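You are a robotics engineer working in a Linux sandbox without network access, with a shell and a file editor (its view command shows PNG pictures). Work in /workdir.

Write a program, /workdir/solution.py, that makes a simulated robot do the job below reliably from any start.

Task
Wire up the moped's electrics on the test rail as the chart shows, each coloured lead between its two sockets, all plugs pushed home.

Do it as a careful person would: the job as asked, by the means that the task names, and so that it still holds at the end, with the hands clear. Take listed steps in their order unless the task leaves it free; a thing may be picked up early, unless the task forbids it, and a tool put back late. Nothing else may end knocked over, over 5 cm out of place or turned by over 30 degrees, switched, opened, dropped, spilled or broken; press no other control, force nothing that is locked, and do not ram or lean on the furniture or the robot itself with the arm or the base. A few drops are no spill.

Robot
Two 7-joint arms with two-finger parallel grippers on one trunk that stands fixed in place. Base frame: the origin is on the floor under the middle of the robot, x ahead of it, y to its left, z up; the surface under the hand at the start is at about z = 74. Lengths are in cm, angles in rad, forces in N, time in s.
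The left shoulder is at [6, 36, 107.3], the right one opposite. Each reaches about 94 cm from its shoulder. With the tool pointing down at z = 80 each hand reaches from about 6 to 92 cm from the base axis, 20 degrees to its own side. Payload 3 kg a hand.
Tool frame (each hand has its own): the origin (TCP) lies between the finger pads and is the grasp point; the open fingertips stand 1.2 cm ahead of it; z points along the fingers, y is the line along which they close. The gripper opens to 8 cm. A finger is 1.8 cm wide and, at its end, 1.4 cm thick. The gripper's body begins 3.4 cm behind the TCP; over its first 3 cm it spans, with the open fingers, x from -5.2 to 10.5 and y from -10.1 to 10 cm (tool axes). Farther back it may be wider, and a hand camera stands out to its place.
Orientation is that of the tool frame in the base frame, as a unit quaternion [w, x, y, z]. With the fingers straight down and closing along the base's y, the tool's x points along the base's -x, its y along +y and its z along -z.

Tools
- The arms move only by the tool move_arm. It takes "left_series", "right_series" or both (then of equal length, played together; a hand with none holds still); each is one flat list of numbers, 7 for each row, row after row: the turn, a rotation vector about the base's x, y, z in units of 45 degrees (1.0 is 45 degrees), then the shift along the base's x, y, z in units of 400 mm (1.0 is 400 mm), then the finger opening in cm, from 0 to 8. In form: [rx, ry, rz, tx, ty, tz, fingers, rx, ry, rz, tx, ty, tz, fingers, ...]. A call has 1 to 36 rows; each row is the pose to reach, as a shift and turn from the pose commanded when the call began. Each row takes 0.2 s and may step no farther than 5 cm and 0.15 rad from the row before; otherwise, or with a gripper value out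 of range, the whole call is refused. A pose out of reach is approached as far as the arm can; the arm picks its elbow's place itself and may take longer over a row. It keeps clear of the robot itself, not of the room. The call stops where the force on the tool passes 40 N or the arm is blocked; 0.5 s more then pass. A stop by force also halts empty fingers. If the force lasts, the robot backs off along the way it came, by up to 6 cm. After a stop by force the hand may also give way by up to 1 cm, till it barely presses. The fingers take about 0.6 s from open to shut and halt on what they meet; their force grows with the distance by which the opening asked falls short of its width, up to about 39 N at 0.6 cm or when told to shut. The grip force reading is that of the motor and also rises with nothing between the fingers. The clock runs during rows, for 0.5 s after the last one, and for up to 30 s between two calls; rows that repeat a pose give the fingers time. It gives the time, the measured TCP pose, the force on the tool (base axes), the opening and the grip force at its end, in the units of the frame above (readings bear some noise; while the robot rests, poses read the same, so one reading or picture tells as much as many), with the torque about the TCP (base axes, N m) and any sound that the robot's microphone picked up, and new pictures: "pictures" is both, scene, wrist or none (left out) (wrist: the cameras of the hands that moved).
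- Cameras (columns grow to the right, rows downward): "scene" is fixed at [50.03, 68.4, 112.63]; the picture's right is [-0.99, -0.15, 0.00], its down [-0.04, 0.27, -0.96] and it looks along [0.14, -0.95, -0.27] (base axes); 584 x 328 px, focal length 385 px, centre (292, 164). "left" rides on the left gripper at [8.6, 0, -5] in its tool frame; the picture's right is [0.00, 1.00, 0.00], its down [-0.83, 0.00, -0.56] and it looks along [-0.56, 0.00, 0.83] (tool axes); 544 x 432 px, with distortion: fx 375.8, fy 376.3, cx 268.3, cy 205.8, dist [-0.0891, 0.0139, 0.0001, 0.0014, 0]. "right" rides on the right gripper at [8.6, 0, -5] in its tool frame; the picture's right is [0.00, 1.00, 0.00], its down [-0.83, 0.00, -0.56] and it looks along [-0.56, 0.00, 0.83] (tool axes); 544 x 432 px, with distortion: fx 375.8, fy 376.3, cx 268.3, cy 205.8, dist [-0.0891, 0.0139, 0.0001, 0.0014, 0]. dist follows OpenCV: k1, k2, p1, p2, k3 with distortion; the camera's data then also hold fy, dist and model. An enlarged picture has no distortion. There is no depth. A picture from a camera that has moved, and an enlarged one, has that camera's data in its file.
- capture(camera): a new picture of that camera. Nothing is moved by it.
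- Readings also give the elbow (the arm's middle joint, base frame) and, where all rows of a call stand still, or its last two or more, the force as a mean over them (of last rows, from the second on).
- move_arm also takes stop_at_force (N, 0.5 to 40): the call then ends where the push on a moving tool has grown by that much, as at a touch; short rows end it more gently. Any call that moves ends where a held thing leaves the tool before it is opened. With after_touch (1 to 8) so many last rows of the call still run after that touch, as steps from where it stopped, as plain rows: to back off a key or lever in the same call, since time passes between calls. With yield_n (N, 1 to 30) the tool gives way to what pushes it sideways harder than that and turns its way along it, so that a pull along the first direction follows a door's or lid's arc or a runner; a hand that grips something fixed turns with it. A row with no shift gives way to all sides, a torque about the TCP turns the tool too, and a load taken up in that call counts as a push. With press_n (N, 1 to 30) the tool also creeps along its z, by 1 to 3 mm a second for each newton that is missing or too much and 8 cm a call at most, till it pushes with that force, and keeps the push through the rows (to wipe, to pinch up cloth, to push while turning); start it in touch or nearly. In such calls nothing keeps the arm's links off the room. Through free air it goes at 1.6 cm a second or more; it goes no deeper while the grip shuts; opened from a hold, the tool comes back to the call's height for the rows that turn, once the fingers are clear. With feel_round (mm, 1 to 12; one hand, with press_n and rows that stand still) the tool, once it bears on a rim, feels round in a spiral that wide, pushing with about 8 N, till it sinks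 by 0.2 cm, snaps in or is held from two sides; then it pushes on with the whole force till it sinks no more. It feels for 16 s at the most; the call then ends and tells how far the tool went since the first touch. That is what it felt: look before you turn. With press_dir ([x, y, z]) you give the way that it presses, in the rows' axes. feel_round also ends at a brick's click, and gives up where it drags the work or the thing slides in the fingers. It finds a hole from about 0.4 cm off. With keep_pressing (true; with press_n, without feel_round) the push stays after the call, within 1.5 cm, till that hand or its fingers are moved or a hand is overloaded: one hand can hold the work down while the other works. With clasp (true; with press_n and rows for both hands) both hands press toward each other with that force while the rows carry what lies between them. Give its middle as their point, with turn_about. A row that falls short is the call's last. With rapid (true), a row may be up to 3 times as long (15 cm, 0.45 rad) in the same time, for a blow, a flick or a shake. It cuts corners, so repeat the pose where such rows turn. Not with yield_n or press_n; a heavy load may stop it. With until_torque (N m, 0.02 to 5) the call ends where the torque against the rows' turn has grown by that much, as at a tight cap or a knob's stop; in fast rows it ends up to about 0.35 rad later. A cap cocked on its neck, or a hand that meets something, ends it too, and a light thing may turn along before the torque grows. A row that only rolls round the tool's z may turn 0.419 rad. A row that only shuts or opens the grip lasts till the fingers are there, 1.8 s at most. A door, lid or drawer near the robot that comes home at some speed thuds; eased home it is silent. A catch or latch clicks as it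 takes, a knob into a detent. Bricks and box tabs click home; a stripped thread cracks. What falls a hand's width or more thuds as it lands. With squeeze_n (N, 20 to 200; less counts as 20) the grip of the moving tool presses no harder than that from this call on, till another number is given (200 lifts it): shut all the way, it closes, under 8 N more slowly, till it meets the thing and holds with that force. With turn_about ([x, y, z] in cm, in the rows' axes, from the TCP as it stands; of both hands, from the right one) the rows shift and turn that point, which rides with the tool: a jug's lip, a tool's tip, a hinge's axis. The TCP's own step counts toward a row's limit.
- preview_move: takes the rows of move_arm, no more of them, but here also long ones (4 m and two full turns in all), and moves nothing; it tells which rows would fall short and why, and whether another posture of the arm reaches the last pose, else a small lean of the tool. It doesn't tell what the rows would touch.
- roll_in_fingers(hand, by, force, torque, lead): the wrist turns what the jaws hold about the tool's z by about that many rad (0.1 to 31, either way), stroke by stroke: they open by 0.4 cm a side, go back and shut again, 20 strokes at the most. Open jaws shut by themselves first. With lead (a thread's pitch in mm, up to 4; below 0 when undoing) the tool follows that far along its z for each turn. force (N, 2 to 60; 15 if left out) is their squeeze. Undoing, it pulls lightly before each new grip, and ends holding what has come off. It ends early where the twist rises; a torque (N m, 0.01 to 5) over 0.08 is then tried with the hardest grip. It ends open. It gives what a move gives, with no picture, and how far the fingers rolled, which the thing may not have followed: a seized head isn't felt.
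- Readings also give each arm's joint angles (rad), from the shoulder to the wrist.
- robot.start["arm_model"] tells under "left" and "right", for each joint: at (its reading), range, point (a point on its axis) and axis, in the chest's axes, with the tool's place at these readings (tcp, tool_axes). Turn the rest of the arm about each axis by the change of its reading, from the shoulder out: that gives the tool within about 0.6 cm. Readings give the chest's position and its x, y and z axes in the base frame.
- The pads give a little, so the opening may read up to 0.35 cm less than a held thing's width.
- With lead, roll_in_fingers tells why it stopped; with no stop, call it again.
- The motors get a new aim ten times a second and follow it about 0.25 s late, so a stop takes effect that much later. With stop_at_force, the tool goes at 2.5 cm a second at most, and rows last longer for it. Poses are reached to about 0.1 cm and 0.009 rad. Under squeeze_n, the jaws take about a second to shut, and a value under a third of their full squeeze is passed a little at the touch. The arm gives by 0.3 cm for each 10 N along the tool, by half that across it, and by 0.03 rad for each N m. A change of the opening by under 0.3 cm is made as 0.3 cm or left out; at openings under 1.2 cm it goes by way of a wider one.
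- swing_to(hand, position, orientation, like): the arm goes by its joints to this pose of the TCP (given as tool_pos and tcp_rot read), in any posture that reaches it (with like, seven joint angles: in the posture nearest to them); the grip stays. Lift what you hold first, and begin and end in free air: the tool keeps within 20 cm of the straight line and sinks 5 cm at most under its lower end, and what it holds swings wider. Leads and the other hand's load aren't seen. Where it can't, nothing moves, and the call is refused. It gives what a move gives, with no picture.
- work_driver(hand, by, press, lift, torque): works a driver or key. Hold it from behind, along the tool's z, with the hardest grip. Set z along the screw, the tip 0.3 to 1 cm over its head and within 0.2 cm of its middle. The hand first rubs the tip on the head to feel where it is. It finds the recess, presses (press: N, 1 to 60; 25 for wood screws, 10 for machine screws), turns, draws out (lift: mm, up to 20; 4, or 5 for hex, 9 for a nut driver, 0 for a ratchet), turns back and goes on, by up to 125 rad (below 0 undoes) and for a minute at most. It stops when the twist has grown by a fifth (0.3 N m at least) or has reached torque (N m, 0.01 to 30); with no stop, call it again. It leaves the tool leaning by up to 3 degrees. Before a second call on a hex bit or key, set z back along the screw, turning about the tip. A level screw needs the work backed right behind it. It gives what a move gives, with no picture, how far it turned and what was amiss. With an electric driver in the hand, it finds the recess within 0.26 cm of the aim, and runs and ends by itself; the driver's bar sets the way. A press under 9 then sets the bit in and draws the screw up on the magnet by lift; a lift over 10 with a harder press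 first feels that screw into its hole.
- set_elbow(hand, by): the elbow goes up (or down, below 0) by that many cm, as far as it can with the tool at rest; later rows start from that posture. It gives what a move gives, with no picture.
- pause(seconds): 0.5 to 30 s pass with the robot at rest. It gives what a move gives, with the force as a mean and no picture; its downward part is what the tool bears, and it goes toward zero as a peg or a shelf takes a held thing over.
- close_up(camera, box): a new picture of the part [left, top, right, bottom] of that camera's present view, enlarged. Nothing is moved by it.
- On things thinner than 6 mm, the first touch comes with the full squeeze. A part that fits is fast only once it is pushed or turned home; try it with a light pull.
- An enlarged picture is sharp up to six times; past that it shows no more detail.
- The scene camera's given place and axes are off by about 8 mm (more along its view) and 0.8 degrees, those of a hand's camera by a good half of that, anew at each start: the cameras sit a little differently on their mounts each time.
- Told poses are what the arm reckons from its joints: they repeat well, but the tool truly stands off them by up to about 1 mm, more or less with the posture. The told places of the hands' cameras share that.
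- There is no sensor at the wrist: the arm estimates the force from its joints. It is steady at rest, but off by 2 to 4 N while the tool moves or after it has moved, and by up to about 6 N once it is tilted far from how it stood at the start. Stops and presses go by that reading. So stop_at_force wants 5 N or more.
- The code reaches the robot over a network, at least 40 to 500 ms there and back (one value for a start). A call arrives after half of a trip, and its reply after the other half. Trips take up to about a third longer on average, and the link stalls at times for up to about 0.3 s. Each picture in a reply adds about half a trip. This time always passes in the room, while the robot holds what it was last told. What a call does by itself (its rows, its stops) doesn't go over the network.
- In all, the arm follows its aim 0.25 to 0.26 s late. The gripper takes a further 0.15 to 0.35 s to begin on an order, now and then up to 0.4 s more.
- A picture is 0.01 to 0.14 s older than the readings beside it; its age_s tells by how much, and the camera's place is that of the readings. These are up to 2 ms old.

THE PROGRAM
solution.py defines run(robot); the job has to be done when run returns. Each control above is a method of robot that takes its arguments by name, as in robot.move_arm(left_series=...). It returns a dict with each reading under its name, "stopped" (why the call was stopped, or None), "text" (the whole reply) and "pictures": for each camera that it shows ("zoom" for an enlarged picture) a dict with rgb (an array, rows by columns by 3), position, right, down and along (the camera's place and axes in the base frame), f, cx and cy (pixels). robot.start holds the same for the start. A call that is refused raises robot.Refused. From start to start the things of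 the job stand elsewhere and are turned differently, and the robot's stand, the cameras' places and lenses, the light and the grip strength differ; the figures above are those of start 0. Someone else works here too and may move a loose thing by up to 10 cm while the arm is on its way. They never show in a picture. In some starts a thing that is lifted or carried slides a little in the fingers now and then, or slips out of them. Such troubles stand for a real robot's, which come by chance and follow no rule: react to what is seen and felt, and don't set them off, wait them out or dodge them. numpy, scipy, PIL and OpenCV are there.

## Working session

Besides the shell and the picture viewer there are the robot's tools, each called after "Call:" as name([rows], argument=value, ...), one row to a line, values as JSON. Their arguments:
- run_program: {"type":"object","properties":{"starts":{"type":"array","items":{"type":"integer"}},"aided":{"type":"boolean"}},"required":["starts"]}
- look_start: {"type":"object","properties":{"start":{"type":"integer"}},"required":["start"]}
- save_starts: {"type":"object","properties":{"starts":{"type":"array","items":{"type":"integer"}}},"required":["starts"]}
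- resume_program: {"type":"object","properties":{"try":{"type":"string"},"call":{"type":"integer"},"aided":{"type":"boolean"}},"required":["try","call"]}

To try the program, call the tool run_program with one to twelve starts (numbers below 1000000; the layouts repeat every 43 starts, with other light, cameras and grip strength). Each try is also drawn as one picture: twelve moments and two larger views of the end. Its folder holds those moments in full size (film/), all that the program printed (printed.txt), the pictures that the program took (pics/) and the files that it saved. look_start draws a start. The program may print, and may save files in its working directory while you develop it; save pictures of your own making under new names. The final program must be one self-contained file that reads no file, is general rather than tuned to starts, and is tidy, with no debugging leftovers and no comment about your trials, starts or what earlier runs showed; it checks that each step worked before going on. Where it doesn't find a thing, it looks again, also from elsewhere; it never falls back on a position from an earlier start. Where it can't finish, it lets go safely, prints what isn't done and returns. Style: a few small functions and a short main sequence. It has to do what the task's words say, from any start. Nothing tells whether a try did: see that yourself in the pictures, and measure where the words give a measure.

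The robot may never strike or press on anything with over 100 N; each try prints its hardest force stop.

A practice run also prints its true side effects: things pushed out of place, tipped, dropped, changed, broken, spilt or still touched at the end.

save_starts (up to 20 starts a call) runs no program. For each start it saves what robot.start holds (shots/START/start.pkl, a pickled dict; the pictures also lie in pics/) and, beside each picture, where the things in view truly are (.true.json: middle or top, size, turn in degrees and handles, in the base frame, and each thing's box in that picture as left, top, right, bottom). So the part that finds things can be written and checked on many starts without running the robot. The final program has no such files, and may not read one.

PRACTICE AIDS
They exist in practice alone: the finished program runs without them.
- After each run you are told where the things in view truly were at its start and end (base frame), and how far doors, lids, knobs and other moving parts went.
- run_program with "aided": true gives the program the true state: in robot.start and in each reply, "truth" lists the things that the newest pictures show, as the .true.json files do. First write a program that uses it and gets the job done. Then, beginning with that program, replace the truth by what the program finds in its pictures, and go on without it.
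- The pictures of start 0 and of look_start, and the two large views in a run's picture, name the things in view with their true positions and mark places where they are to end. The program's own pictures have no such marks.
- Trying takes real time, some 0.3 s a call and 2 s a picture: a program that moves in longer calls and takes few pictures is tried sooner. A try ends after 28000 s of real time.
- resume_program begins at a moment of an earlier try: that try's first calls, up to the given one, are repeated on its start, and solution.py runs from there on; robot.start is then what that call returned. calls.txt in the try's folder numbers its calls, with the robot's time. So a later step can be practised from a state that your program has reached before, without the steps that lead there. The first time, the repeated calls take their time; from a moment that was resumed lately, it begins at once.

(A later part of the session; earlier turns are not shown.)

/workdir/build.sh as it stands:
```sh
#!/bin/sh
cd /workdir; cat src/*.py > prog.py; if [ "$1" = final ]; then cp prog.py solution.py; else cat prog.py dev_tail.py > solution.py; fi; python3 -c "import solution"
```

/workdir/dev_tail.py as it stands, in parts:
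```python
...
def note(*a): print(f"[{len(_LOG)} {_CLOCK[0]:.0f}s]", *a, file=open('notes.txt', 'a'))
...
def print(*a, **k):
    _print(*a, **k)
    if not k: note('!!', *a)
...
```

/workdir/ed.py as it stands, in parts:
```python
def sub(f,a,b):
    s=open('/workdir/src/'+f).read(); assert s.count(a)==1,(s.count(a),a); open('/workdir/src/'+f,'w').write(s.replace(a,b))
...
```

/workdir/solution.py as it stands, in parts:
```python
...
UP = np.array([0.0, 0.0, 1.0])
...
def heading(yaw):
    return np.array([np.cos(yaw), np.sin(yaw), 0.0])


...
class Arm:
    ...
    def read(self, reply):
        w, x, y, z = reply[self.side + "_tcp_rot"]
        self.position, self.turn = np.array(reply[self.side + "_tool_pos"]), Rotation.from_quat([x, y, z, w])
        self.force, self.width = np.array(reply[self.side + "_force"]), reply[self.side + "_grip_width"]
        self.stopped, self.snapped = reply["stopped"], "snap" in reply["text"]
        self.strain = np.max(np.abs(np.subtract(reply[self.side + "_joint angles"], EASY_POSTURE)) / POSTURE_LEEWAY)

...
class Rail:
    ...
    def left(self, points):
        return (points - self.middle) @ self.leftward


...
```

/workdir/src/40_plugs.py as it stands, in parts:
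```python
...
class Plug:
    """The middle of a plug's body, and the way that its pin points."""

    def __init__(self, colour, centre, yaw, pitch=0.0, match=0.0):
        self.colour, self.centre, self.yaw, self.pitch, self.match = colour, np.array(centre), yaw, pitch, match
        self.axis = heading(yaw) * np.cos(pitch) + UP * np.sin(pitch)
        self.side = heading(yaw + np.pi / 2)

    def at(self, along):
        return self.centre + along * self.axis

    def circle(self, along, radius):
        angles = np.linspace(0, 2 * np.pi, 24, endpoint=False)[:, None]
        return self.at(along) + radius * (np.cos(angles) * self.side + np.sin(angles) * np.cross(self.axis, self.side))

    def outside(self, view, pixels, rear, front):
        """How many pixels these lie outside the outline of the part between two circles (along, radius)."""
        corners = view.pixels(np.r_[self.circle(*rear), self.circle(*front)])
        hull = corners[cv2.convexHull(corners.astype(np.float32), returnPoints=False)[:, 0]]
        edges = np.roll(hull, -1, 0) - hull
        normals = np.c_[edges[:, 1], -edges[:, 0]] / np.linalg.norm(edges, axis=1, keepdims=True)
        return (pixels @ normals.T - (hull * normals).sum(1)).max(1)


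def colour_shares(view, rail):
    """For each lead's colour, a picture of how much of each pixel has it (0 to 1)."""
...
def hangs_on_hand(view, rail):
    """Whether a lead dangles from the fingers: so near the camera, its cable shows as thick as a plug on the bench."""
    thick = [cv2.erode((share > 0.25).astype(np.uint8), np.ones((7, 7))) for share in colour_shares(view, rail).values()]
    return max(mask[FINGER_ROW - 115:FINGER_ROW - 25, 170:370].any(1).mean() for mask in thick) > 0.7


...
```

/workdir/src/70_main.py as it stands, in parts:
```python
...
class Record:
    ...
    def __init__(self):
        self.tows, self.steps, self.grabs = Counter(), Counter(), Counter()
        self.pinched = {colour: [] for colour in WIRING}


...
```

```bash
cd /workdir && sed -n 690,1020p solution.py
```

```text
    return Bench(views, rail, filled)


# ---------------------------------------------------------------- taking, towing and plugging in

def yaw_with_room(rail, point, yaw, tilt, leeway):
    """The heading nearest to yaw at which a hand at this point clears the rail and the plugs in it, or None."""
    for change in np.radians(np.arange(0, leeway + 1, 3)):
        trial = yaw - change * np.sign(wrap(yaw - rail.yaw))
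        corners = point + hand_turn(trial, tilt).apply(HAND_CORNERS)
        if np.all(rail.out(corners) > np.where(corners[:, 2] < SOCKET_Z + 0.4, 3.6, 0.7)):
            return trial
    return None


def plan_grip(bench, plug):
    """The hand's heading and opening for this plug, or None if it cannot be taken cleanly."""
    point = at_height(plug.at(-GRIP_BACK), GRIP_Z)
    yaw = yaw_with_room(bench.rail, point, plug.yaw, TILT, 21)
    if yaw is None:
        return None
    opening = OPENING + 2 * abs(np.sin(plug.yaw - yaw))
    clash = bench.clash(plug.colour, bench.others(plug.colour), point, yaw, opening, 3.4)
    return (yaw, opening) if clash < 0.05 else None


def plan_pinch(bench, colour, end, wanted, tried):
    """The freest untried place on the cable about wanted cm from this end: its point, that length, heading and opening."""
    lengths, others, places = bench.trace(colour, end), bench.others(colour), []
    usable = (lengths > 3.5) & (lengths < wanted + 14) & (np.abs(bench.left) < 38)
    for point, length in zip(bench.points[usable][::5], lengths[usable][::5]):
        stretch = bench.cable_at(colour, point)
        yaw = stretch and yaw_with_room(bench.rail, at_height(stretch[0], PINCH_Z), stretch[1], 0, 36)
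        if yaw is not None:
            point = at_height(stretch[0], PINCH_Z)
            for opening, finger_length, cost in [(OPENING, 3.4, 0), (1.4 + 2 * abs(np.sin(yaw - stretch[1])), 2.3, 2)]:
                cost += abs(length - wanted) + 50 * bench.clash(colour, others, point, yaw, opening, finger_length)
                cost += 15 * sum(apart(point, earlier) < 2 for earlier in tried)
                places.append((cost, point, length, yaw, opening))
    if not places:
        raise Trouble(f"no place to take the {colour} lead by")
    return min(places, key=lambda place: place[0])[1:]


def close_on(arm, point, turn, least, most, above=UP):
    """Comes down to the point and shuts the fingers on something of a width between least and most."""
    arm.travel(point + 4 * above, turn)
    if arm.move(point + 0.4 * above, step=0.6, stop_at_force=8):
        arm.move(point, step=0.1, stop_at_force=8)
    if arm.position[2] > point[2] + 0.25:
        raise Trouble("the fingers came down on something")
    arm.move(opening=0)
    if not least < arm.width < most:
        raise Trouble(f"the fingers shut to {arm.width:.2f} cm, which is not what they came for")


def lift(arm):
    """Lifts what the hand holds over the other leads; if it is caught, it is put back."""
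    low = arm.aim
    if not arm.move(at_height(low, CARRY_Z), step=2, stop_at_force=12):
        arm.move(low + 0.3 * UP, step=1, stop_at_force=12)
        raise Trouble("the lead was caught or slipped away as it was lifted")


def set_down(arm, spot, z):
    """Lays what the hand holds on the bench at this spot, or as near to it as it gets, and lets go."""
    origin = arm.aim
    if not arm.move(at_height(spot, CARRY_Z), step=2, stop_at_force=12):
        arm.move(arm.aim + at_most(origin - arm.aim, 4), step=2, stop_at_force=12)
    arm.move(at_height(arm.aim, z + 0.4), step=1, stop_at_force=8)
    arm.let_go()


def tow(arms, bench, colour, in_way, attempt, tried):
    """Draws a lead to free ground by its cable: by the middle, or by one end if the other is beside it or plugged in."""
    rail, loose = bench.rail, len(bench.free_sockets(colour)) == 2
    ends = sorted([plug.centre for plug in bench.plugs(colour)] or [bench.far_end(colour)], key=rail.out)
    whole = loose and (in_way or len(ends) < 2 or apart(*ends) > 4)
    wanted = (LEAD_LENGTH / 2, LEAD_LENGTH / 2, 6, 13) if whole else (5, 5, 9, 13)
    point, trail, yaw, opening = plan_pinch(bench, colour, ends[0], wanted[attempt % 4], tried)
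    tried.append(point)
    spot, turn = bench.free_spot(colour, point, ends if trail > 16 else ends[:1], trail), hand_turn(yaw, 0)
    arm = arm_for(arms, [(point, turn), (at_height(spot, PINCH_Z), turn)]) or arm_for(arms, [(point, turn)])
    if arm is None:
        raise Trouble(f"neither hand reaches the {colour} lead")
    arm.travel(at_height(point, SAFE_Z), turn, opening)
    arm.travel(point + 7 * UP)
    stretch = Bench([arm.look()], arm.rail, bench.filled).cable_at(colour, point)
    if stretch is None:
        raise Trouble(f"the {colour} lead is not where it was")
    close_on(arm, at_height(stretch[0], PINCH_Z), turn, 0.08, 0.7)
    away = at_height(point - ends[0], 0) / apart(point, ends[0])
    away -= max(away @ rail.inward, 0) * rail.inward
    arm.travel(arm.aim + np.clip(43 - rail.out(point), 0, 4) * away + 2 * UP, stop_at_force=12)
    if not loose:
        lift(arm)
    set_down(arm, spot, PINCH_Z)


def home_pose(rail, socket):
    """Where the TCP is when a plug that sits as it was taken is home in this socket."""
    position = rail.sockets[socket] - (BODY_HALF + GRIP_BACK) * rail.inward + (GRIP_Z - LYING_Z) * UP
    return position, hand_turn(rail.yaw, TILT)


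def pick(arm, plug, yaw, opening):
    """Has a last look at the plug from close by, takes it and lifts it."""
    turn = hand_turn(yaw, TILT)
    above = at_height(plug.at(-GRIP_BACK), GRIP_Z) - turn.apply([0, 0, 7])
    arm.travel(at_height(above, SAFE_Z), turn, opening)
    arm.travel(above)
    view = arm.look()
    near = fit_lying_plug(view, colour_shares(view, arm.rail), plug)
    if near.match < 0.55 or apart(near.centre, plug.centre) > 0.9 or abs(wrap(near.yaw - plug.yaw)) > 0.35:
        raise Trouble(f"the {plug.colour} plug is not where it was")
    close_on(arm, at_height(near.centre - GRIP_BACK * heading(yaw), GRIP_Z), turn, 0.95, 1.36)
    lift(arm)


def carry(arm, socket):
    """Brings the held plug over the other leads to the front of its socket."""
    rail, (home, turn) = arm.rail, home_pose(arm.rail, socket)
    waypoint = rail.place(np.clip(rail.out(arm.aim), 12, 20), rail.left(home), CARRY_Z)
    arm.travel(waypoint, turn, step=2, slack=10)
    for higher in (6, 12):
        if arm.reaches([(waypoint, turn), (home + 1.5 * rail.inward, turn)]):
            break
        arm.travel(waypoint + higher * UP, turn, step=2, slack=10)
        arm.swing(waypoint + higher * UP, turn)
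    arm.travel(at_height(home - 2.6 * rail.inward, CARRY_Z), turn, step=2)


def sight(arm, colour, socket):
    """The pose in which the held plug would be home. Each rim is viewed where it has the rail's black face behind it."""
    rail, (nominal, turn) = arm.rail, home_pose(arm.rail, socket)
    usual = (GRIP_BACK - BODY_HALF) * rail.inward + (LYING_Z - GRIP_Z) * UP
    arm.travel(nominal - 2.6 * rail.inward - 1.1 * UP, turn, step=1.5)
    rear, match = find_rear(arm.look(FINGER_BOX), rail, arm.position + usual)
    to_rear = rear - arm.position
    arm.travel(arm.aim - 0.9 * UP)
    view = arm.look(FINGER_BOX)
    to_front = find_front(view, rail, arm.position + to_rear) - arm.position
    pitch = np.arcsin((to_front - to_rear)[2] / (2 * BODY_HALF))
    if match < 0.7 or np.degrees(pitch) > 6 or (to_front + to_rear)[2] / 2 < usual[2] - 0.55:
        raise Trouble(f"the {colour} plug sits badly in the fingers")
    level = Rotation.from_rotvec(pitch * rail.leftward)
    return find_hole(view, rail, socket, np.arange(-125, -54, 7)) - level.apply(to_front), level * turn


def insert(arm, colour, socket):
    """Lines the held plug up with the socket and pushes it in; if the pin stands on the ring, it aims anew."""
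    inward = arm.rail.inward
    for higher in (0.04, 0.18, -0.1):
        home, turn = sight(arm, colour, socket)
        arm.travel(home + higher * UP - (PIN_LENGTH + 0.5) * inward, turn, step=1)
        arm.move(home + higher * UP, step=0.3, stop_at_force=12)
        entered = (home - arm.position) @ inward < PIN_LENGTH - 0.45
        if arm.press() or entered:
            return
        arm.move(home - 2.6 * inward, step=0.6)
    raise Trouble(f"the {colour} plug did not go into {SOCKETS[socket]}")


def release(arm):
    """Lets go of a plug in its socket and draws back along the fingers."""
    arm.move(opening=OPENING)
    arm.travel(arm.aim - arm.aim_turn.apply([0, 0, 6]), stop_at_force=14)


def deliver(arm, bench, colour, socket):
    """Leaves the held plug in its socket; if that fails, lays it down again."""
    try:
        carry(arm, socket)
        insert(arm, colour, socket)
    except Trouble:
        if arm.width > 0.1 and arm.move(at_height(arm.aim, CARRY_Z), stop_at_force=12):
            set_down(arm, bench.free_spot(colour, arm.position, [arm.position], 0), GRIP_Z)
        raise
    bench.filled.add(socket)
    release(arm)


def make_sure(arm, bench, socket):
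    """Looks whether the plug is home. If it is not, it is pressed again, and failing that put in anew."""
    rail, colour = arm.rail, COLOURS[socket]
    for attempt in range(5):
        view = arm.look_at(rail.sockets[socket] - BODY_HALF * rail.inward, 18, rail.yaw, 0, MIDDLE_BOX)
        if not view.shows(rail.sockets[socket], 100):
            raise Trouble(f"the {arm.side} camera did not get to {SOCKETS[socket]}")
        gap = find_gap(view, rail, colour, socket)
        if gap is None:
            bench.filled.discard(socket)
            raise Trouble(f"the {colour} plug is not in {SOCKETS[socket]}")
        if gap < HOME_GAP + 0.04 * (attempt > 0):
            return
        home, turn = home_pose(rail, socket)
        arm.travel(arm.aim - 4 * rail.inward)
        close_on(arm, home - gap * rail.inward - 0.4 * UP, turn, 0.95, 1.36, above=-turn.apply(UP))
        if attempt % 2 == 0 and gap < PIN_LENGTH - 0.3:
            arm.travel(arm.aim - np.clip(0.9 - gap, 0, 0.5) * rail.inward, step=0.3)
            arm.press()
            release(arm)
        else:
            arm.travel(arm.aim - (2.6 - gap) * rail.inward, step=0.3)
            bench.filled.discard(socket)
            deliver(arm, bench, colour, socket)
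    raise Trouble(f"the {colour} plug was not seen home in {SOCKETS[socket]}")


def plug_in(arms, bench, plug, socket):
    """Takes this plug to its socket; tells whether it could be taken as it lies."""
    grip, (home, turn) = plan_grip(bench, plug), home_pose(bench.rail, socket)
    arm = grip and arm_for(arms, [(at_height(plug.centre, z), hand_turn(grip[0], TILT)) for z in (SAFE_Z, GRIP_Z)]
                           + [(home + 1.5 * bench.rail.inward, turn)])
    if arm is None:
        return False
    pick(arm, plug, *grip)
    deliver(arm, bench, plug.colour, socket)
    make_sure(arm, bench, socket)
    return True


# ---------------------------------------------------------------- the job

class Record:
    """For each lead: how often and where it was towed, and how many steps and grabs it took since it last got on."""

    def __init__(self):
        self.tows, self.steps, self.grabs = Counter(), Counter(), Counter()
        self.pinched = {colour: [] for colour in WIRING}


def next_lead(bench, record):
    """The lead to go on with, and whether it is only to be towed out of the way."""
    loose = [colour for colour in WIRING if len(bench.free_sockets(colour)) == 2]
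    begun = [colour for colour in WIRING if len(bench.free_sockets(colour)) == 1]
    untowed, movable = [[colour for colour in loose if record.tows[colour] < most] for most in (1, 3)]

    def in_way(colour):
        return [other for other in movable if other != colour and colour in loose
                and (bench.in_lane(other, colour) or other in untowed and bench.lies_on(other, colour))]

    def outermost(colour):
        outer = [other for other in untowed if bench.hems_in(other, colour)]
        return outermost(outer[0]) if outer else colour

    colour = min(begun + loose, key=lambda colour: (record.steps[colour] // 5, len(in_way(colour))))
    if in_way(colour):
        return outermost(in_way(colour)[0]), True
    return colour, colour in movable and any(bench.is_trapped(colour, other) for other in WIRING if other not in loose)


def next_plugs(bench, colour, towed):
    """The plugs to try, with their sockets. Of two, the one ahead goes first, so that the other stays uncovered."""
    plugs, sockets = bench.plugs(colour), bench.free_sockets(colour)
    if len(plugs) < (1 if towed else len(sockets)):
        return []
    way = bench.rail.left(bench.rail.sockets[sockets]).mean() - np.mean([bench.rail.left(plug.centre) for plug in plugs])
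    order = 1 if way > 0 else -1
    return list(zip(plugs[::order], sockets[::order]))[:2 if towed else 1]


def take_step(arms, bench, record):
    """Puts one plug in. If its lead is in the way, lies badly or has failed twice running, tows that instead."""
    colour, tow_only = next_lead(bench, record)
    record.steps[colour] += 1
    record.grabs[colour] += 1
    choices = [] if tow_only or record.grabs[colour] > 2 else next_plugs(bench, colour, record.tows[colour])
    if any(plug_in(arms, bench, plug, socket) for plug, socket in choices):
        record.steps[colour] = record.grabs[colour] = 0
        return
    record.tows[colour] += 1
    record.grabs[colour] = 0
    tow(arms, bench, colour, tow_only, record.tows[colour] - 1, record.pinched[colour])
    record.steps[colour] -= tow_only


def check(arms, bench, sockets):
    """Makes sure of the plugs in these sockets; gives the sockets whose plugs are home."""
    home = set()
    for socket in sorted(sockets):
        arm, other = arms if socket < len(SOCKETS) / 2 else arms[::-1]
        with going_on(arms):
            other.park()
            make_sure(arm, bench, socket)
            home.add(socket)
    return home


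@contextmanager
def going_on(arms):
    """After a setback the hands let go and rise, and the work goes on."""
    try:
        yield
    except (Trouble, arms[0].robot.Refused) as trouble:
        print("Setback:", trouble)
        for arm in arms:
            arm.let_go()


def wire_up(arms):
    """Works step by step until all plugs have been seen home, or the steps are used up; gives the sockets that are done."""
    filled, record = set(), Record()
    for step in range(MOST_STEPS):
        with going_on(arms):
            bench = look_over(arms, filled, step)
            doubtful = {socket for socket in COLOURS if bench.shows_plug(socket) != (socket in filled)}
            filled.update(doubtful)
            check(arms, bench, doubtful)
            if len(filled) < len(SOCKETS):
                take_step(arms, bench, record)
            if len(filled) == len(SOCKETS) and len(check(arms, bench, filled)) == len(SOCKETS):
                return filled
    return check(arms, bench, filled) if filled else filled


def run(robot):
    left, right = arms = [Arm(robot, "left"), Arm(robot, "right")]
    home = set()
    with going_on(arms):
        right.park()
        rail = find_rail(left)
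        survey(left, rail)
        left.park()
        survey(right, rail)
        home = wire_up(arms)
    for arm in arms:
        with going_on(arms):
            arm.park()
    missing = [name for socket, name in enumerate(SOCKETS) if socket not in home]
    print("Not done: no plug was seen home in " + ", ".join(missing) if missing else "All ten plugs are home.")
```

```bash
cd /workdir && cat ed.py && (python3 -m pyflakes solution.py; python3 -m pycodestyle --max-line-length=120 solution.py) 2>&1 | head -30; awk 'length>120{print FILENAME": "FNR": "length}' src/*.py; grep -n "pitch" src/*.py; python3 - <<'E'
import re,ast
s=open('solution.py').read()
t=ast.parse(s)
names=set()
for n in ast.walk(t):
    if isinstance(n,(ast.FunctionDef,ast.ClassDef)): names.add(n.name)
    if isinstance(n,ast.Name) and isinstance(n.ctx,ast.Store): names.add(n.id)
    if isinstance(n,ast.Attribute) and isinstance(n.ctx,ast.Store): names.add(n.attr)
    if isinstance(n,ast.arg): names.add(n.arg)
for n in sorted(names):
    c=len(re.findall(r'\b'+re.escape(n)+r'\b',s))
    if c<2: print('once',n)
# unused locals/args per function
for f in ast.walk(t):
    if isinstance(f,ast.FunctionDef):
        st={n.id for n in ast.walk(f) if isinstance(n,ast.Name) and isinstance(n.ctx,ast.Store)}|{a.arg for a in f.args.args}
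        ld={n.id for n in ast.walk(f) if isinstance(n,ast.Name) and isinstance(n.ctx,ast.Load)}
        u=st-ld-{'_','self'}
        if u: print(f.name,u)
E
```

```text
def sub(f,a,b):
    s=open('/workdir/src/'+f).read(); assert s.count(a)==1,(s.count(a),a); open('/workdir/src/'+f,'w').write(s.replace(a,b))
def cut(f,a,b,new):
    s=open('/workdir/src/'+f).read(); i=s.index(a); j=s.index(b,i+1) if b else len(s); open('/workdir/src/'+f,'w').write(s[:i]+new+s[j:])
python3.13: No module named pyflakes
python3.13: No module named pycodestyle
src/40_plugs.py: 49: 121
src/60_steps.py: 25: 123
src/60_steps.py: 72: 121
src/60_steps.py: 131: 121
src/70_main.py: 36: 121
src/70_main.py: 80: 124
src/40_plugs.py:6:    def __init__(self, colour, centre, yaw, pitch=0.0, match=0.0):
src/40_plugs.py:7:        self.colour, self.centre, self.yaw, self.pitch, self.match = colour, np.array(centre), yaw, pitch, match
src/40_plugs.py:8:        self.axis = heading(yaw) * np.cos(pitch) + UP * np.sin(pitch)
src/40_plugs.py:119:    pitches = np.radians(np.arange(-7, 25, 0.25))[:, None]
src/40_plugs.py:120:    fronts = rear + 2 * BODY_HALF * (np.cos(pitches) * rail.inward + np.sin(pitches) * UP)
src/60_steps.py:140:    pitch = np.arcsin((to_front - to_rear)[2] / (2 * BODY_HALF))
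src/60_steps.py:141:    if match < 0.7 or np.degrees(pitch) > 6 or (to_front + to_rear)[2] / 2 < usual[2] - 0.55:
src/60_steps.py:143:    level = Rotation.from_rotvec(pitch * rail.leftward)
once run
```

```bash
cd /workdir && cp -r src old/src_v5 && python3 - <<'E'
from ed import *
sub('40_plugs.py','''    def __init__(self, colour, centre, yaw, pitch=0.0, match=0.0):
        self.colour, self.centre, self.yaw, self.pitch, self.match = colour, np.array(centre), yaw, pitch, match
        self.axis = heading(yaw) * np.cos(pitch) + UP * np.sin(pitch)
        self.side = heading(yaw + np.pi / 2)
''','''    def __init__(self, colour, centre, yaw):
        self.colour, self.centre, self.yaw, self.match = colour, np.array(centre), yaw, 0.0
        self.axis, self.side = heading(yaw), heading(yaw + np.pi / 2)
''')
sub('40_plugs.py','''    """The middle of a plug's body, and the way that its pin points."""''','''    """A lying plug: the middle of its body, the way that its pin points, and how well it matches its picture."""''')
sub('40_plugs.py','''np.sin(angles) * np.cross(self.axis, self.side))''','''np.sin(angles) * UP)''')
sub('40_plugs.py','''    thick = [cv2.erode((share > 0.25).astype(np.uint8), np.ones((7, 7))) for share in colour_shares(view, rail).values()]
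''','''    shares = colour_shares(view, rail).values()
    thick = [cv2.erode((share > 0.25).astype(np.uint8), np.ones((7, 7))) for share in shares]
''')
sub('60_steps.py','''"""The freest untried place on the cable about wanted cm from this end: its point, that length, heading and opening."""''','''"""The freest untried place on the cable about wanted cm from this end: point, that length, heading, opening."""''')
sub('60_steps.py','''"""Draws a lead to free ground by its cable: by the middle, or by one end if the other is beside it or plugged in."""''','''"""Draws a lead to free ground: by its middle, or by one end if the other is beside that or plugged in."""''')
sub('60_steps.py','''"""The pose in which the held plug would be home. Each rim is viewed where it has the rail's black face behind it."""''','''"""The pose in which the held plug would be home. Each of its rims is viewed against the rail's black face."""''')
sub('70_main.py','''    way = bench.rail.left(bench.rail.sockets[sockets]).mean() - np.mean([bench.rail.left(plug.centre) for plug in plugs])
    order = 1 if way > 0 else -1
''','''    rail = bench.rail
    order = 1 if rail.left(rail.sockets[sockets]).mean() > np.mean([rail.left(plug.centre) for plug in plugs]) else -1
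''')
sub('70_main.py','''"""Works step by step until all plugs have been seen home, or the steps are used up; gives the sockets that are done."""''','''"""Works until all plugs have been seen home or the steps are used up; gives the sockets that are done."""''')
s=open('src/40_plugs.py').read().rstrip('\n')+'\n\n\n'
open('src/40_plugs.py','w').write(s)
E
./build.sh final; awk 'length>120{print FILENAME": "FNR": "length}' solution.py; grep -n -B3 -A2 '^# -----' solution.py | cat -A | cut -c1-70 | head -60; grep -c "dev\|note(" solution.py; grep -n "open(\|import" solution.py; md5sum solution.py; cp solution.py old/final_candidate_1.py
```

```text
81-    return shift * length / max(np.linalg.norm(shift), length)$
82-$
83-$
84:# ---------------------------------------------------------------- 
85-$
86-class View:$
--$
251-    return None$
252-$
253-$
254:# ----------------------------------------------------------------
255-$
256-class Rail:$
--$
366-    raise Trouble(f"the {arm.side} camera does not show the socket
367-$
368-$
369:# ----------------------------------------------------------------
370-$
371-class Plug:$
--$
491-    return front if score > 0.6 else rear + 2 * BODY_HALF * rail.i
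492-$
493-$
494:# ----------------------------------------------------------------
495-$
496-CELL = 0.15$
--$
692-    return Bench(views, rail, filled)$
693-$
694-$
695:# ----------------------------------------------------------------
696-$
697-def yaw_with_room(rail, point, yaw, tilt, leeway):$
--$
911-    return True$
912-$
913-$
914:# ----------------------------------------------------------------
915-$
916-class Record:$
0
6:from collections import Counter
7:from contextlib import contextmanager, suppress
9:import cv2
10:import numpy as np
11:from scipy.ndimage import map_coordinates
12:from scipy.optimize import least_squares
13:from scipy.spatial.transform import Rotation
3f73fcd9fe3089d7393bd42b741ee367  solution.py
```

Call:
run_program(starts=[1000,1001,1002,1003,1004,1005,1006,1007,1008,1009,1010,1011])

```text
start 1000: the program ran to its end; ended at 593 s after 412 calls; force stops 1, the hardest at 40 N; side effects: none; picture: runs/025_start1000/film.png
truly, at the start (base frame, cm): blue lead middle [59.1, 31.0, 74.3]; blue plug middle [70.1, 32.0, 74.6], turned -97.0 degrees; blue plug middle [69.5, 27.2, 74.6], turned -97.0 degrees; yellow lead middle [56.7, 3.3, 74.3]; yellow plug middle [67.5, 5.5, 74.6], turned -91.0 degrees; yellow plug middle [67.4, 0.7, 74.6], turned -91.0 degrees; green lead middle [58.9, 20.6, 74.3]; green plug middle [70.6, 20.9, 74.6], turned -92.0 degrees; green plug middle [68.4, 17.4, 74.6], turned -94.0 degrees; white lead middle [53.9, -5.2, 74.3]; white plug middle [64.9, -6.0, 74.6], turned -107.0 degrees; white plug middle [63.5, -10.5, 74.6], turned -107.0 degrees; red lead middle [64.6, 12.2, 74.3]; red plug middle [75.3, 12.7, 74.6], turned -98.0 degrees; red plug middle [75.1, 7.9, 74.6],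 turned -101.0 degrees; new bush middle [59.5, 58.0, 75.2], turned -90.0 degrees
truly, at the end (base frame, cm): blue lead middle [67.9, 31.1, 76.1]; blue plug middle [78.4, 33.4, 78.0], turned -90.0 degrees; blue plug middle [78.4, 28.2, 78.0], turned -90.0 degrees; yellow lead middle [68.1, 18.4, 76.0]; yellow plug middle [78.4, 23.0, 78.0], turned -90.0 degrees; yellow plug middle [78.4, 12.6, 78.0], turned -90.0 degrees; green lead middle [68.0, 12.5, 76.0]; green plug middle [78.4, 17.8, 78.0], turned -90.0 degrees; green plug middle [78.4, 7.4, 78.0], turned -90.0 degrees; white lead middle [68.0, -2.9, 76.0]; white plug middle [78.4, 2.2, 78.0], turned -90.0 degrees; white plug middle [78.4, -8.2, 78.0], turned -90.0 degrees; red lead middle [68.0, -8.3, 76.1]; red plug middle [78.4, -3.0, 78.0], turned -90.0 degrees; red plug middle [78.4, -13.4, 78.0], turned -90.0 degrees; new bush middle [59.5, 58.0, 75.2], turned -90.0 degrees
All ten plugs are home.

start 1001: the program ran to its end; ended at 653 s after 435 calls; force stops 0; side effects: none; picture: runs/025_start1001/film.png
truly, at the start (base frame, cm): blue lead middle [58.9, 22.7, 74.3]; blue plug middle [69.7, 25.0, 74.6], turned -90.0 degrees; blue plug middle [69.7, 20.2, 74.6], turned -90.0 degrees; yellow lead middle [50.3, -7.3, 74.3]; yellow plug middle [60.9, -4.5, 74.6], turned -88.0 degrees; yellow plug middle [61.1, -9.3, 74.6], turned -88.0 degrees; green lead middle [54.5, 13.4, 74.3]; green plug middle [65.4, 11.5, 74.6], turned -113.0 degrees; green plug middle [63.5, 7.1, 74.6], turned -113.0 degrees; white lead middle [56.2, -29.9, 74.3]; white plug middle [64.2, -22.3, 74.6], turned -59.0 degrees; white plug middle [66.7, -26.5, 74.6], turned -59.0 degrees; red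 lead middle [61.0, -12.8, 74.3]; red plug middle [70.9, -7.9, 74.6], turned -76.0 degrees; red plug middle [72.0, -12.6, 74.6], turned -76.0 degrees; new bush middle [60.5, 48.0, 75.2], turned -90.0 degrees
truly, at the end (base frame, cm): blue lead middle [62.9, 20.5, 76.1]; blue plug middle [73.4, 23.4, 78.0], turned -90.0 degrees; blue plug middle [73.4, 18.2, 78.0], turned -90.0 degrees; yellow lead middle [63.1, 8.4, 76.0]; yellow plug middle [73.4, 13.0, 78.0], turned -90.0 degrees; yellow plug middle [73.4, 2.6, 78.0], turned -90.0 degrees; green lead middle [63.0, 2.5, 76.0]; green plug middle [73.4, 7.8, 78.0], turned -90.0 degrees; green plug middle [73.4, -2.6, 78.0], turned -90.0 degrees; white lead middle [63.0, -12.9, 76.0]; white plug middle [73.4, -7.8, 78.0], turned -90.0 degrees; white plug middle [73.4, -18.2, 78.0], turned -90.0 degrees; red lead middle [63.1, -19.0, 76.1]; red plug middle [73.4, -13.0, 78.0], turned -90.0 degrees; red plug middle [73.4, -23.4, 78.0], turned -90.0 degrees; new bush middle [54.5, 48.0, 75.2], turned -90.0 degrees
All ten plugs are home.

start 1002: the program ran to its end; ended at 654 s after 411 calls; force stops 0; side effects: none; picture: runs/025_start1002/film.png
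truly, at the start (base frame, cm): blue lead middle [54.7, 23.6, 74.3]; blue plug middle [65.5, 26.2, 74.6], turned -89.0 degrees; blue plug middle [65.5, 21.4, 74.6], turned -89.0 degrees; yellow lead middle [59.4, -13.9, 74.3]; yellow plug middle [68.3, -7.3, 74.6], turned -66.0 degrees; yellow plug middle [70.2, -11.7, 74.6], turned -66.0 degrees; green lead middle [58.2, 8.2, 74.3]; green plug middle [68.4, 12.4, 74.6], turned -80.0 degrees; green plug middle [69.2, 7.7, 74.6], turned -80.0 degrees; white lead middle [57.3, -27.6, 74.3]; white plug middle [66.8, -21.9, 74.6], turned -72.0 degrees; white plug middle [68.3, -26.4, 74.6], turned -72.0 degrees; red lead middle [57.0, 0.5, 74.3]; red plug middle [67.5, 4.1, 74.6], turned -84.0 degrees; red plug middle [68.0, -0.7, 74.6], turned -84.0 degrees; new bush middle [60.5, 48.0, 75.2], turned -90.0 degrees
truly, at the end (base frame, cm): blue lead middle [62.9, 20.5, 76.1]; blue plug middle [73.4, 23.4, 78.0], turned -90.0 degrees; blue plug middle [73.4, 18.2, 78.0], turned -90.0 degrees; yellow lead middle [63.0, 8.0, 76.1]; yellow plug middle [73.4, 13.0, 78.0], turned -90.0 degrees; yellow plug middle [73.4, 2.6, 78.0], turned -90.0 degrees; green lead middle [63.0, 2.6, 76.1]; green plug middle [73.4, 7.8, 78.0], turned -90.0 degrees; green plug middle [73.4, -2.6, 78.0], turned -90.0 degrees; white lead middle [63.0, -12.8, 76.1]; white plug middle [73.5, -7.8, 78.0], turned -90.0 degrees; white plug middle [73.4, -18.2, 78.0], turned -90.0 degrees; red lead middle [63.1, -18.8, 76.1]; red plug middle [73.4, -13.0, 78.0], turned -90.0 degrees; red plug middle [73.5, -23.4, 78.0], turned -90.0 degrees; new bush middle [54.5, 48.0, 75.2], turned -90.0 degrees
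All ten plugs are home.

start 1003: the program ran to its end; ended at 757 s after 463 calls; force stops 1, the hardest at 43 N; side effects: none; picture: runs/025_start1003/film.png
truly, at the start (base frame, cm): blue lead middle [60.5, 18.1, 74.3]; blue plug middle [71.2, 21.0, 74.6], turned -87.0 degrees; blue plug middle [71.4, 16.2, 74.6], turned -87.0 degrees; yellow lead middle [57.6, -6.5, 74.3]; yellow plug middle [68.6, -6.7, 74.6], turned -103.0 degrees; yellow plug middle [67.5, -11.3, 74.6], turned -103.0 degrees; green lead middle [53.7, 14.1, 74.4]; green plug middle [64.8, 13.4, 74.7], turned -107.0 degrees; green plug middle [63.4, 8.8, 74.6], turned -107.0 degrees; white lead middle [50.2, -16.1, 74.3]; white plug middle [61.2, -15.1, 74.6], turned -97.0 degrees; white plug middle [60.6, -19.8, 74.6], turned -97.0 degrees; red lead middle [56.2, 4.3, 74.3]; red plug middle [67.3, 4.5, 74.6], turned -102.0 degrees; red plug middle [66.3, -0.2, 74.6], turned -102.0 degrees; wiring chart middle [91.4, -0.1, 95.8], turned -94.0 degrees
truly, at the end (base frame, cm): blue lead middle [62.9, 21.1, 76.1]; blue plug middle [73.4, 23.4, 78.0], turned -90.0 degrees; blue plug middle [73.4, 18.2, 78.0], turned -90.0 degrees; yellow lead middle [63.1, 8.5, 76.1]; yellow plug middle [73.4, 13.0, 78.0], turned -90.0 degrees; yellow plug middle [73.4, 2.6, 78.0], turned -90.0 degrees; green lead middle [63.1, 2.3, 76.0]; green plug middle [73.4, 7.8, 78.0], turned -90.0 degrees; green plug middle [73.4, -2.6, 78.0], turned -90.0 degrees; white lead middle [63.0, -12.9, 76.1]; white plug middle [73.5, -7.8, 78.0], turned -90.0 degrees; white plug middle [73.4, -18.2, 78.0], turned -90.0 degrees; red lead middle [63.0, -18.3, 76.1]; red plug middle [73.5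, -13.0, 78.0], turned -90.0 degrees; red plug middle [73.5, -23.4, 78.0], turned -90.0 degrees; new bush middle [54.5, 48.0, 75.2], turned -90.0 degrees
Setback: the yellow plug sits badly in the fingers
All ten plugs are home.

start 1004: the program ran to its end; ended at 740 s after 469 calls; force stops 1, the hardest at 45 N; side effects: none; picture: runs/025_start1004/film.png
truly, at the start (base frame, cm): blue lead middle [60.6, 18.7, 74.3]; blue plug middle [71.3, 21.5, 74.6], turned -88.0 degrees; blue plug middle [71.4, 16.7, 74.6], turned -88.0 degrees; yellow lead middle [59.7, -17.1, 74.3]; yellow plug middle [70.6, -15.1, 74.6], turned -92.0 degrees; yellow plug middle [70.4, -19.9, 74.6], turned -92.0 degrees; green lead middle [58.4, 5.6, 74.3]; green plug middle [69.4, 6.1, 74.6], turned -100.0 degrees; green plug middle [68.6, 1.4, 74.6], turned -100.0 degrees; white lead middle [56.3, -27.8, 74.3]; white plug middle [66.8, -24.4, 74.6], turned -85.0 degrees; white plug middle [67.2, -29.1, 74.6], turned -85.0 degrees; red lead middle [60.6, -4.7, 74.3]; red plug middle [71.6, -3.6, 74.6], turned -97.0 degrees; red plug middle [71.0, -8.4, 74.6], turned -97.0 degrees
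truly, at the end (base frame, cm): blue lead middle [63.0, 14.6, 76.0]; blue plug middle [73.4, 18.4, 78.0], turned -90.0 degrees; blue plug middle [73.4, 13.2, 78.0], turned -90.0 degrees; yellow lead middle [63.0, 3.0, 76.1]; yellow plug middle [73.4, 8.0, 78.0], turned -90.0 degrees; green lead middle [63.1, -2.4, 76.0]; green plug middle [73.4, -7.6, 78.0], turned -90.0 degrees; white lead middle [63.0, -17.9, 76.1]; white plug middle [73.5, -12.8, 78.0], turned -90.0 degrees; white plug middle [73.5, -23.2, 78.0], turned -90.0 degrees; red lead middle [63.1, -23.6, 76.0]; red plug middle [73.4, -18.0, 78.0], turned -90.0 degrees; red plug middle [73.5, -28.4, 78.0], turned -90.0 degrees; new bush middle [54.5, 43.0, 75.2], turned -90.0 degrees; new bush middle [54.5, 49.0, 75.2], turned -90.0 degrees; new bush middle [60.5, 43.0, 75.2], turned -90.0 degrees
Setback: the green plug sits badly in the fingers
All ten plugs are home.

start 1005: the program ran to its end; ended at 771 s after 510 calls; force stops 0; side effects: none; picture: runs/025_start1005/film.png
truly, at the start (base frame, cm): blue lead middle [67.0, 20.0, 74.3]; blue plug middle [76.9, 15.0, 74.6], turned -129.0 degrees; blue plug middle [73.8, 11.3, 74.6], turned -129.0 degrees; yellow lead middle [57.2, -18.0, 74.3]; yellow plug middle [68.2, -17.4, 74.6], turned -100.0 degrees; yellow plug middle [67.4, -22.1, 74.6], turned -100.0 degrees; green lead middle [57.9, 1.7, 74.3]; green plug middle [69.0, 0.8, 74.6], turned -107.0 degrees; green plug middle [67.6, -3.8, 74.6], turned -107.0 degrees; white lead middle [59.0, -32.6, 74.3]; white plug middle [69.6, -29.2, 74.6], turned -85.0 degrees; white plug middle [70.0, -34.0, 74.6], turned -85.0 degrees; red lead middle [66.6, -15.4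, 74.3]; red plug middle [75.4, -15.4, 74.6], turned -74.0 degrees; red plug middle [76.7, -20.0, 74.6], turned -74.0 degrees; new bush middle [59.5, 38.0, 75.2], turned -90.0 degrees
truly, at the end (base frame, cm): blue lead middle [68.0, 10.0, 76.1]; blue plug middle [78.4, 13.4, 78.0], turned -90.0 degrees; blue plug middle [78.4, 8.2, 78.0], turned -90.0 degrees; yellow lead middle [68.1, -1.4, 76.1]; yellow plug middle [78.4, 3.0, 78.0], turned -90.0 degrees; yellow plug middle [78.4, -7.3, 78.0], turned -91.0 degrees; green lead middle [68.0, -7.5, 76.0]; green plug middle [78.4, -2.2, 78.0], turned -90.0 degrees; green plug middle [78.5, -12.6, 78.0], turned -90.0 degrees; white lead middle [68.0, -22.8, 76.1]; white plug middle [78.5, -17.8, 78.0], turned -90.0 degrees; white plug middle [78.4, -28.2, 78.0], turned -90.0 degrees; red lead middle [68.9, -26.2, 76.1]; red plug middle [78.5, -23.0, 78.0], turned -90.0 degrees; red plug middle [78.5, -33.4, 78.0], turned -90.0 degrees; new bush middle [59.5, 44.0, 75.2], turned -90.0 degrees
Setback: the left camera did not get to FEED
All ten plugs are home.

start 1006: the program ran to its end; ended at 720 s after 437 calls; force stops 0; side effects: none; picture: runs/025_start1006/film.png
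truly, at the start (base frame, cm): blue lead middle [46.2, 12.3, 74.3]; blue plug middle [56.8, 15.3, 74.6], turned -87.0 degrees; blue plug middle [57.1, 10.5, 74.6], turned -87.0 degrees; yellow lead middle [51.3, -8.5, 74.4]; yellow plug middle [62.3, -6.8, 74.7], turned -94.0 degrees; yellow plug middle [61.8, -11.6, 74.6], turned -92.0 degrees; green lead middle [51.4, 1.7, 74.3]; green plug middle [61.8, 5.4, 74.6], turned -83.0 degrees; green plug middle [62.4, 0.7, 74.6], turned -83.0 degrees; white lead middle [60.1, -18.1, 74.3]; white plug middle [71.2, -18.4, 74.6], turned -104.0 degrees; white plug middle [70.0, -23.0, 74.6], turned -104.0 degrees; red lead middle [60.1, -6.7, 74.3]; red plug middle [69.5, -0.9, 74.6], turned -71.0 degrees; red plug middle [71.0, -5.5, 74.6], turned -71.0 degrees
truly, at the end (base frame, cm): blue lead middle [62.9, 21.4, 76.1]; blue plug middle [73.4, 23.4, 78.0], turned -90.0 degrees; blue plug middle [73.4, 18.2, 78.0], turned -90.0 degrees; yellow lead middle [63.1, 8.5, 76.0]; yellow plug middle [73.4, 13.0, 78.0], turned -90.0 degrees; yellow plug middle [73.4, 2.6, 78.0], turned -90.0 degrees; green lead middle [63.0, 2.5, 76.1]; green plug middle [73.4, 7.8, 78.0], turned -90.0 degrees; green plug middle [73.4, -2.6, 78.0], turned -90.0 degrees; white lead middle [63.0, -12.9, 76.1]; white plug middle [73.4, -7.8, 78.0], turned -90.0 degrees; white plug middle [73.4, -18.2, 78.0], turned -90.0 degrees; red lead middle [63.1, -18.8, 76.1]; red plug middle [73.5, -13.0, 78.0], turned -90.0 degrees; red plug middle [73.4, -23.4, 78.0], turned -90.0 degrees; new bush middle [54.5, 48.0, 75.2], turned -90.0 degrees
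All ten plugs are home.

start 1007: the program ran to its end; ended at 876 s after 490 calls; force stops 0; side effects: none; picture: runs/025_start1007/film.png
truly, at the start (base frame, cm): blue lead middle [54.2, 27.9, 74.3]; blue plug middle [65.3, 28.1, 74.6], turned -101.0 degrees; blue plug middle [64.3, 23.4, 74.6], turned -101.0 degrees; yellow lead middle [56.4, -7.8, 74.3]; yellow plug middle [65.6, -1.7, 74.6], turned -69.0 degrees; yellow plug middle [67.3, -6.2, 74.6], turned -73.0 degrees; green lead middle [54.0, 19.4, 74.3]; green plug middle [64.5, 16.0, 74.6], turned -120.0 degrees; green plug middle [62.1, 11.9, 74.6], turned -120.0 degrees; white lead middle [60.8, -14.0, 74.4]; white plug middle [72.0, -14.6, 74.6], turned -105.0 degrees; white plug middle [70.5, -19.2, 74.6], turned -106.0 degrees; red lead middle [60.4, 3.6, 74.3]; red plug middle [70.9, 7.0, 74.6], turned -85.0 degrees; red plug middle [71.4, 2.2, 74.6], turned -85.0 degrees
truly, at the end (base frame, cm): blue lead middle [62.9, 25.5, 76.1]; blue plug middle [73.4, 28.4, 78.0], turned -90.0 degrees; blue plug middle [73.4, 23.2, 78.0], turned -90.0 degrees; yellow lead middle [63.1, 13.3, 76.1]; yellow plug middle [73.4, 18.0, 78.0], turned -90.0 degrees; yellow plug middle [73.4, 7.6, 78.0], turned -90.0 degrees; green lead middle [64.3, 7.2, 76.1]; green plug middle [73.4, 2.4, 78.0], turned -90.0 degrees; green plug middle [73.4, 12.8, 78.0], turned -90.0 degrees; white lead middle [63.1, -7.4, 76.0]; white plug middle [73.4, -2.8, 78.0], turned -90.0 degrees; white plug middle [73.4, -13.2, 78.0], turned -90.0 degrees; red lead middle [63.1, -13.9, 76.1]; red plug middle [73.4, -8.0, 78.0], turned -90.0 degrees; red plug middle [73.4, -18.4, 78.0], turned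 -90.0 degrees; new bush middle [54.5, 53.0, 75.2], turned -90.0 degrees
Setback: the green plug sits badly in the fingers
All ten plugs are home.

start 1008: the program ran to its end; ended at 1007 s after 640 calls; force stops 0; side effects: none; picture: runs/025_start1008/film.png
truly, at the start (base frame, cm): blue lead middle [58.1, 12.6, 74.3]; blue plug middle [68.8, 15.5, 74.6], turned -88.0 degrees; blue plug middle [69.0, 10.7, 74.6], turned -88.0 degrees; yellow lead middle [61.2, -23.2, 74.5]; yellow plug middle [71.0, -18.0, 74.6], turned -74.0 degrees; yellow plug middle [72.1, -22.6, 74.6], turned -76.0 degrees; green lead middle [57.5, 3.8, 74.3]; green plug middle [68.5, 2.7, 74.6], turned -108.0 degrees; green plug middle [67.0, -1.9, 74.6], turned -108.0 degrees; white lead middle [56.4, -30.1, 74.4]; white plug middle [67.1, -31.7, 74.6], turned -111.0 degrees; white plug middle [65.9, -36.1, 74.6], turned -111.0 degrees; red lead middle [54.4, -11.9, 74.3]; red plug middle [65.0, -8.7, 74.6], turned -86.0 degrees; red plug middle [65.3, -13.4, 74.6], turned -86.0 degrees; wiring chart middle [92.1, -4.5, 95.8], turned -95.0 degrees
truly, at the end (base frame, cm): blue lead middle [62.9, 10.6, 76.1]; blue plug middle [73.4, 13.4, 78.0], turned -90.0 degrees; blue plug middle [73.4, 8.2, 78.0], turned -90.0 degrees; yellow lead middle [63.5, -2.3, 76.3]; yellow plug middle [73.4, 3.0, 78.0], turned -90.0 degrees; yellow plug middle [73.4, -7.4, 78.0], turned -90.0 degrees; green lead middle [63.0, -7.3, 76.1]; green plug middle [73.4, -2.2, 78.0], turned -90.0 degrees; green plug middle [73.5, -12.6, 78.0], turned -90.0 degrees; white lead middle [69.5, -27.1, 77.1]; white plug middle [73.5, -17.8, 78.0], turned -90.0 degrees; white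 plug middle [73.5, -28.2, 78.0], turned 90.0 degrees; red lead middle [63.2, -28.2, 75.9]; red plug middle [73.5, -23.0, 78.0], turned -90.0 degrees; red plug middle [73.5, -33.4, 78.0], turned -90.0 degrees; new bush middle [54.5, 44.0, 75.2], turned -90.0 degrees
Setback: the fingers came down on something
Setback: the fingers came down on something
Setback: the white plug sits badly in the fingers
All ten plugs are home.

start 1009: the program ran to its end; ended at 708 s after 437 calls; force stops 0; side effects: none; picture: runs/025_start1009/film.png
truly, at the start (base frame, cm): blue lead middle [57.7, 20.7, 74.3]; blue plug middle [66.7, 27.1, 74.6], turned -67.0 degrees; blue plug middle [68.6, 22.7, 74.6], turned -67.0 degrees; yellow lead middle [56.8, -15.8, 74.4]; yellow plug middle [65.4, -7.6, 74.6], turned -57.0 degrees; yellow plug middle [66.4, -12.7, 74.6], turned -54.0 degrees; green lead middle [55.0, 11.3, 74.3]; green plug middle [65.2, 15.3, 74.6], turned -81.0 degrees; green plug middle [66.0, 10.6, 74.6], turned -81.0 degrees; white lead middle [60.0, -17.5, 74.4]; white plug middle [71.0, -17.6, 74.6], turned -100.0 degrees; white plug middle [70.0, -22.2, 74.6], turned -100.0 degrees; red lead middle [58.5, 3.4, 74.3]; red plug middle [69.5, 4.2, 74.6], turned -98.0 degrees; red plug middle [68.8, -0.5, 74.6], turned -98.0 degrees; new bush middle [54.5, 48.0, 75.2], turned -90.0 degrees
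truly, at the end (base frame, cm): blue lead middle [62.9, 20.5, 76.1]; blue plug middle [73.4, 18.2, 78.0], turned -90.0 degrees; yellow lead middle [63.0, 8.0, 76.1]; yellow plug middle [73.4, 13.0, 78.0], turned -90.0 degrees; green lead middle [63.1, 2.4, 76.0]; green plug middle [73.4, 7.8, 78.0], turned -90.0 degrees; white lead middle [63.0, -12.9, 76.0]; white plug middle [73.5, -7.8, 78.0], turned -90.0 degrees; white plug middle [73.5, -18.2, 78.0], turned -90.0 degrees; red lead middle [63.1, -18.6, 76.1]; red plug middle [73.4, -13.0, 78.0], turned -90.0 degrees; red plug middle [73.5, -23.4, 78.0], turned -90.0 degrees; new bush middle [54.5, 48.0, 75.2], turned -90.0 degrees; new bush middle [54.5, 54.0, 75.2], turned -90.0 degrees; new bush middle [60.5, 48.0, 75.2], turned -90.0 degrees; cracked bush middle [67.5, 49.0, 75.2], turned -90.0 degrees
All ten plugs are home.

start 1010: the program ran to its end; ended at 758 s after 517 calls; force stops 0; side effects: none; picture: runs/025_start1010/film.png
truly, at the start (base frame, cm): blue lead middle [57.8, 30.0, 74.3]; blue plug middle [66.1, 37.2, 74.6], turned -62.0 degrees; blue plug middle [68.4, 33.0, 74.6], turned -62.0 degrees; yellow lead middle [55.0, 0.8, 74.4]; yellow plug middle [66.1, 0.7, 74.6], turned -101.0 degrees; yellow plug middle [64.9, -4.0, 74.6], turned -103.0 degrees; green lead middle [51.3, 20.9, 74.3]; green plug middle [62.3, 21.6, 74.6], turned -99.0 degrees; green plug middle [61.6, 16.9, 74.6], turned -99.0 degrees; white lead middle [57.1, -10.6, 74.3]; white plug middle [68.1, -9.1, 74.6], turned -95.0 degrees; white plug middle [67.7, -13.8, 74.6], turned -95.0 degrees; red lead middle [60.8, 5.6, 74.3]; red plug middle [68.5, 13.4, 74.6], turned -58.0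 degrees; red plug middle [71.1, 9.4, 74.6], turned -57.0 degrees; wiring chart middle [89.9, 2.6, 95.8], turned -94.0 degrees
truly, at the end (base frame, cm): blue lead middle [62.9, 30.5, 76.1]; blue plug middle [73.4, 33.4, 78.0], turned -90.0 degrees; blue plug middle [73.4, 28.2, 78.0], turned -90.0 degrees; yellow lead middle [63.1, 18.6, 76.0]; yellow plug middle [73.4, 23.0, 78.0], turned -90.0 degrees; yellow plug middle [73.4, 12.6, 78.0], turned -90.0 degrees; green lead middle [63.0, 12.5, 76.0]; green plug middle [73.4, 17.8, 78.0], turned -90.0 degrees; green plug middle [73.4, 7.4, 78.0], turned -90.0 degrees; white lead middle [63.0, -2.8, 76.1]; white plug middle [73.4, 2.2, 78.0], turned -90.0 degrees; white plug middle [73.4, -8.2, 78.0], turned -90.0 degrees; red lead middle [63.1, -7.8, 76.1]; red plug middle [73.4, -3.0, 78.0], turned -90.0 degrees; red plug middle [73.5, -13.4, 78.0], turned -90.0 degrees; new bush middle [54.5, 58.0, 75.2], turned -90.0 degrees
Setback: the yellow plug did not go into POWER
All ten plugs are home.

start 1011: the program ran to its end; ended at 662 s after 457 calls; force stops 1, the hardest at 40 N; side effects: none; picture: runs/025_start1011/film.png
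truly, at the start (base frame, cm): blue lead middle [47.0, 7.6, 74.3]; blue plug middle [57.7, 10.3, 74.6], turned -88.0 degrees; blue plug middle [57.9, 5.5, 74.7], turned -88.0 degrees; yellow lead middle [59.0, -17.4, 74.3]; yellow plug middle [69.4, -13.8, 74.6], turned -83.0 degrees; yellow plug middle [69.9, -18.5, 74.6], turned -83.0 degrees; green lead middle [56.5, 4.6, 74.3]; green plug middle [65.8, 6.9, 74.6], turned -80.0 degrees; green plug middle [66.6, 2.2, 74.6], turned -80.0 degrees; white lead middle [48.5, -22.3, 74.3]; white plug middle [59.6, -21.8, 74.7], turned -101.0 degrees; white plug middle [58.7, -26.6, 74.6], turned -100.0 degrees; red lead middle [57.8, -8.7, 74.3]; red plug middle [68.1, -4.6, 74.6], turned -81.0 degrees; red plug middle [68.8, -9.4, 74.6], turned -81.0 degrees; wiring chart middle [93.1, 2.1, 95.8], turned -86.0 degrees
truly, at the end (base frame, cm): blue lead middle [63.0, 16.4, 76.0]; blue plug middle [73.4, 18.4, 78.0], turned -90.0 degrees; blue plug middle [73.4, 13.2, 78.0], turned -90.0 degrees; yellow lead middle [63.1, 2.9, 76.1]; yellow plug middle [73.4, 8.0, 78.0], turned -90.0 degrees; yellow plug middle [73.4, -2.4, 78.0], turned -90.0 degrees; green lead middle [64.0, -1.1, 75.9]; green plug middle [73.4, -7.6, 78.0], turned -90.0 degrees; white lead middle [63.0, -17.7, 76.0]; white plug middle [73.4, -12.8, 78.0], turned -90.0 degrees; white plug middle [73.4, -23.2, 78.0], turned -90.0 degrees; red lead middle [63.1, -23.9, 76.1]; red plug middle [73.4, -18.0, 78.0], turned -90.0 degrees; red plug middle [73.4, -28.4, 78.0], turned -90.0 degrees; new bush middle [54.5, 43.0, 75.2], turned -90.0 degrees; new bush middle [60.5, 43.0, 75.2], turned -90.0 degrees
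All ten plugs are home.
```

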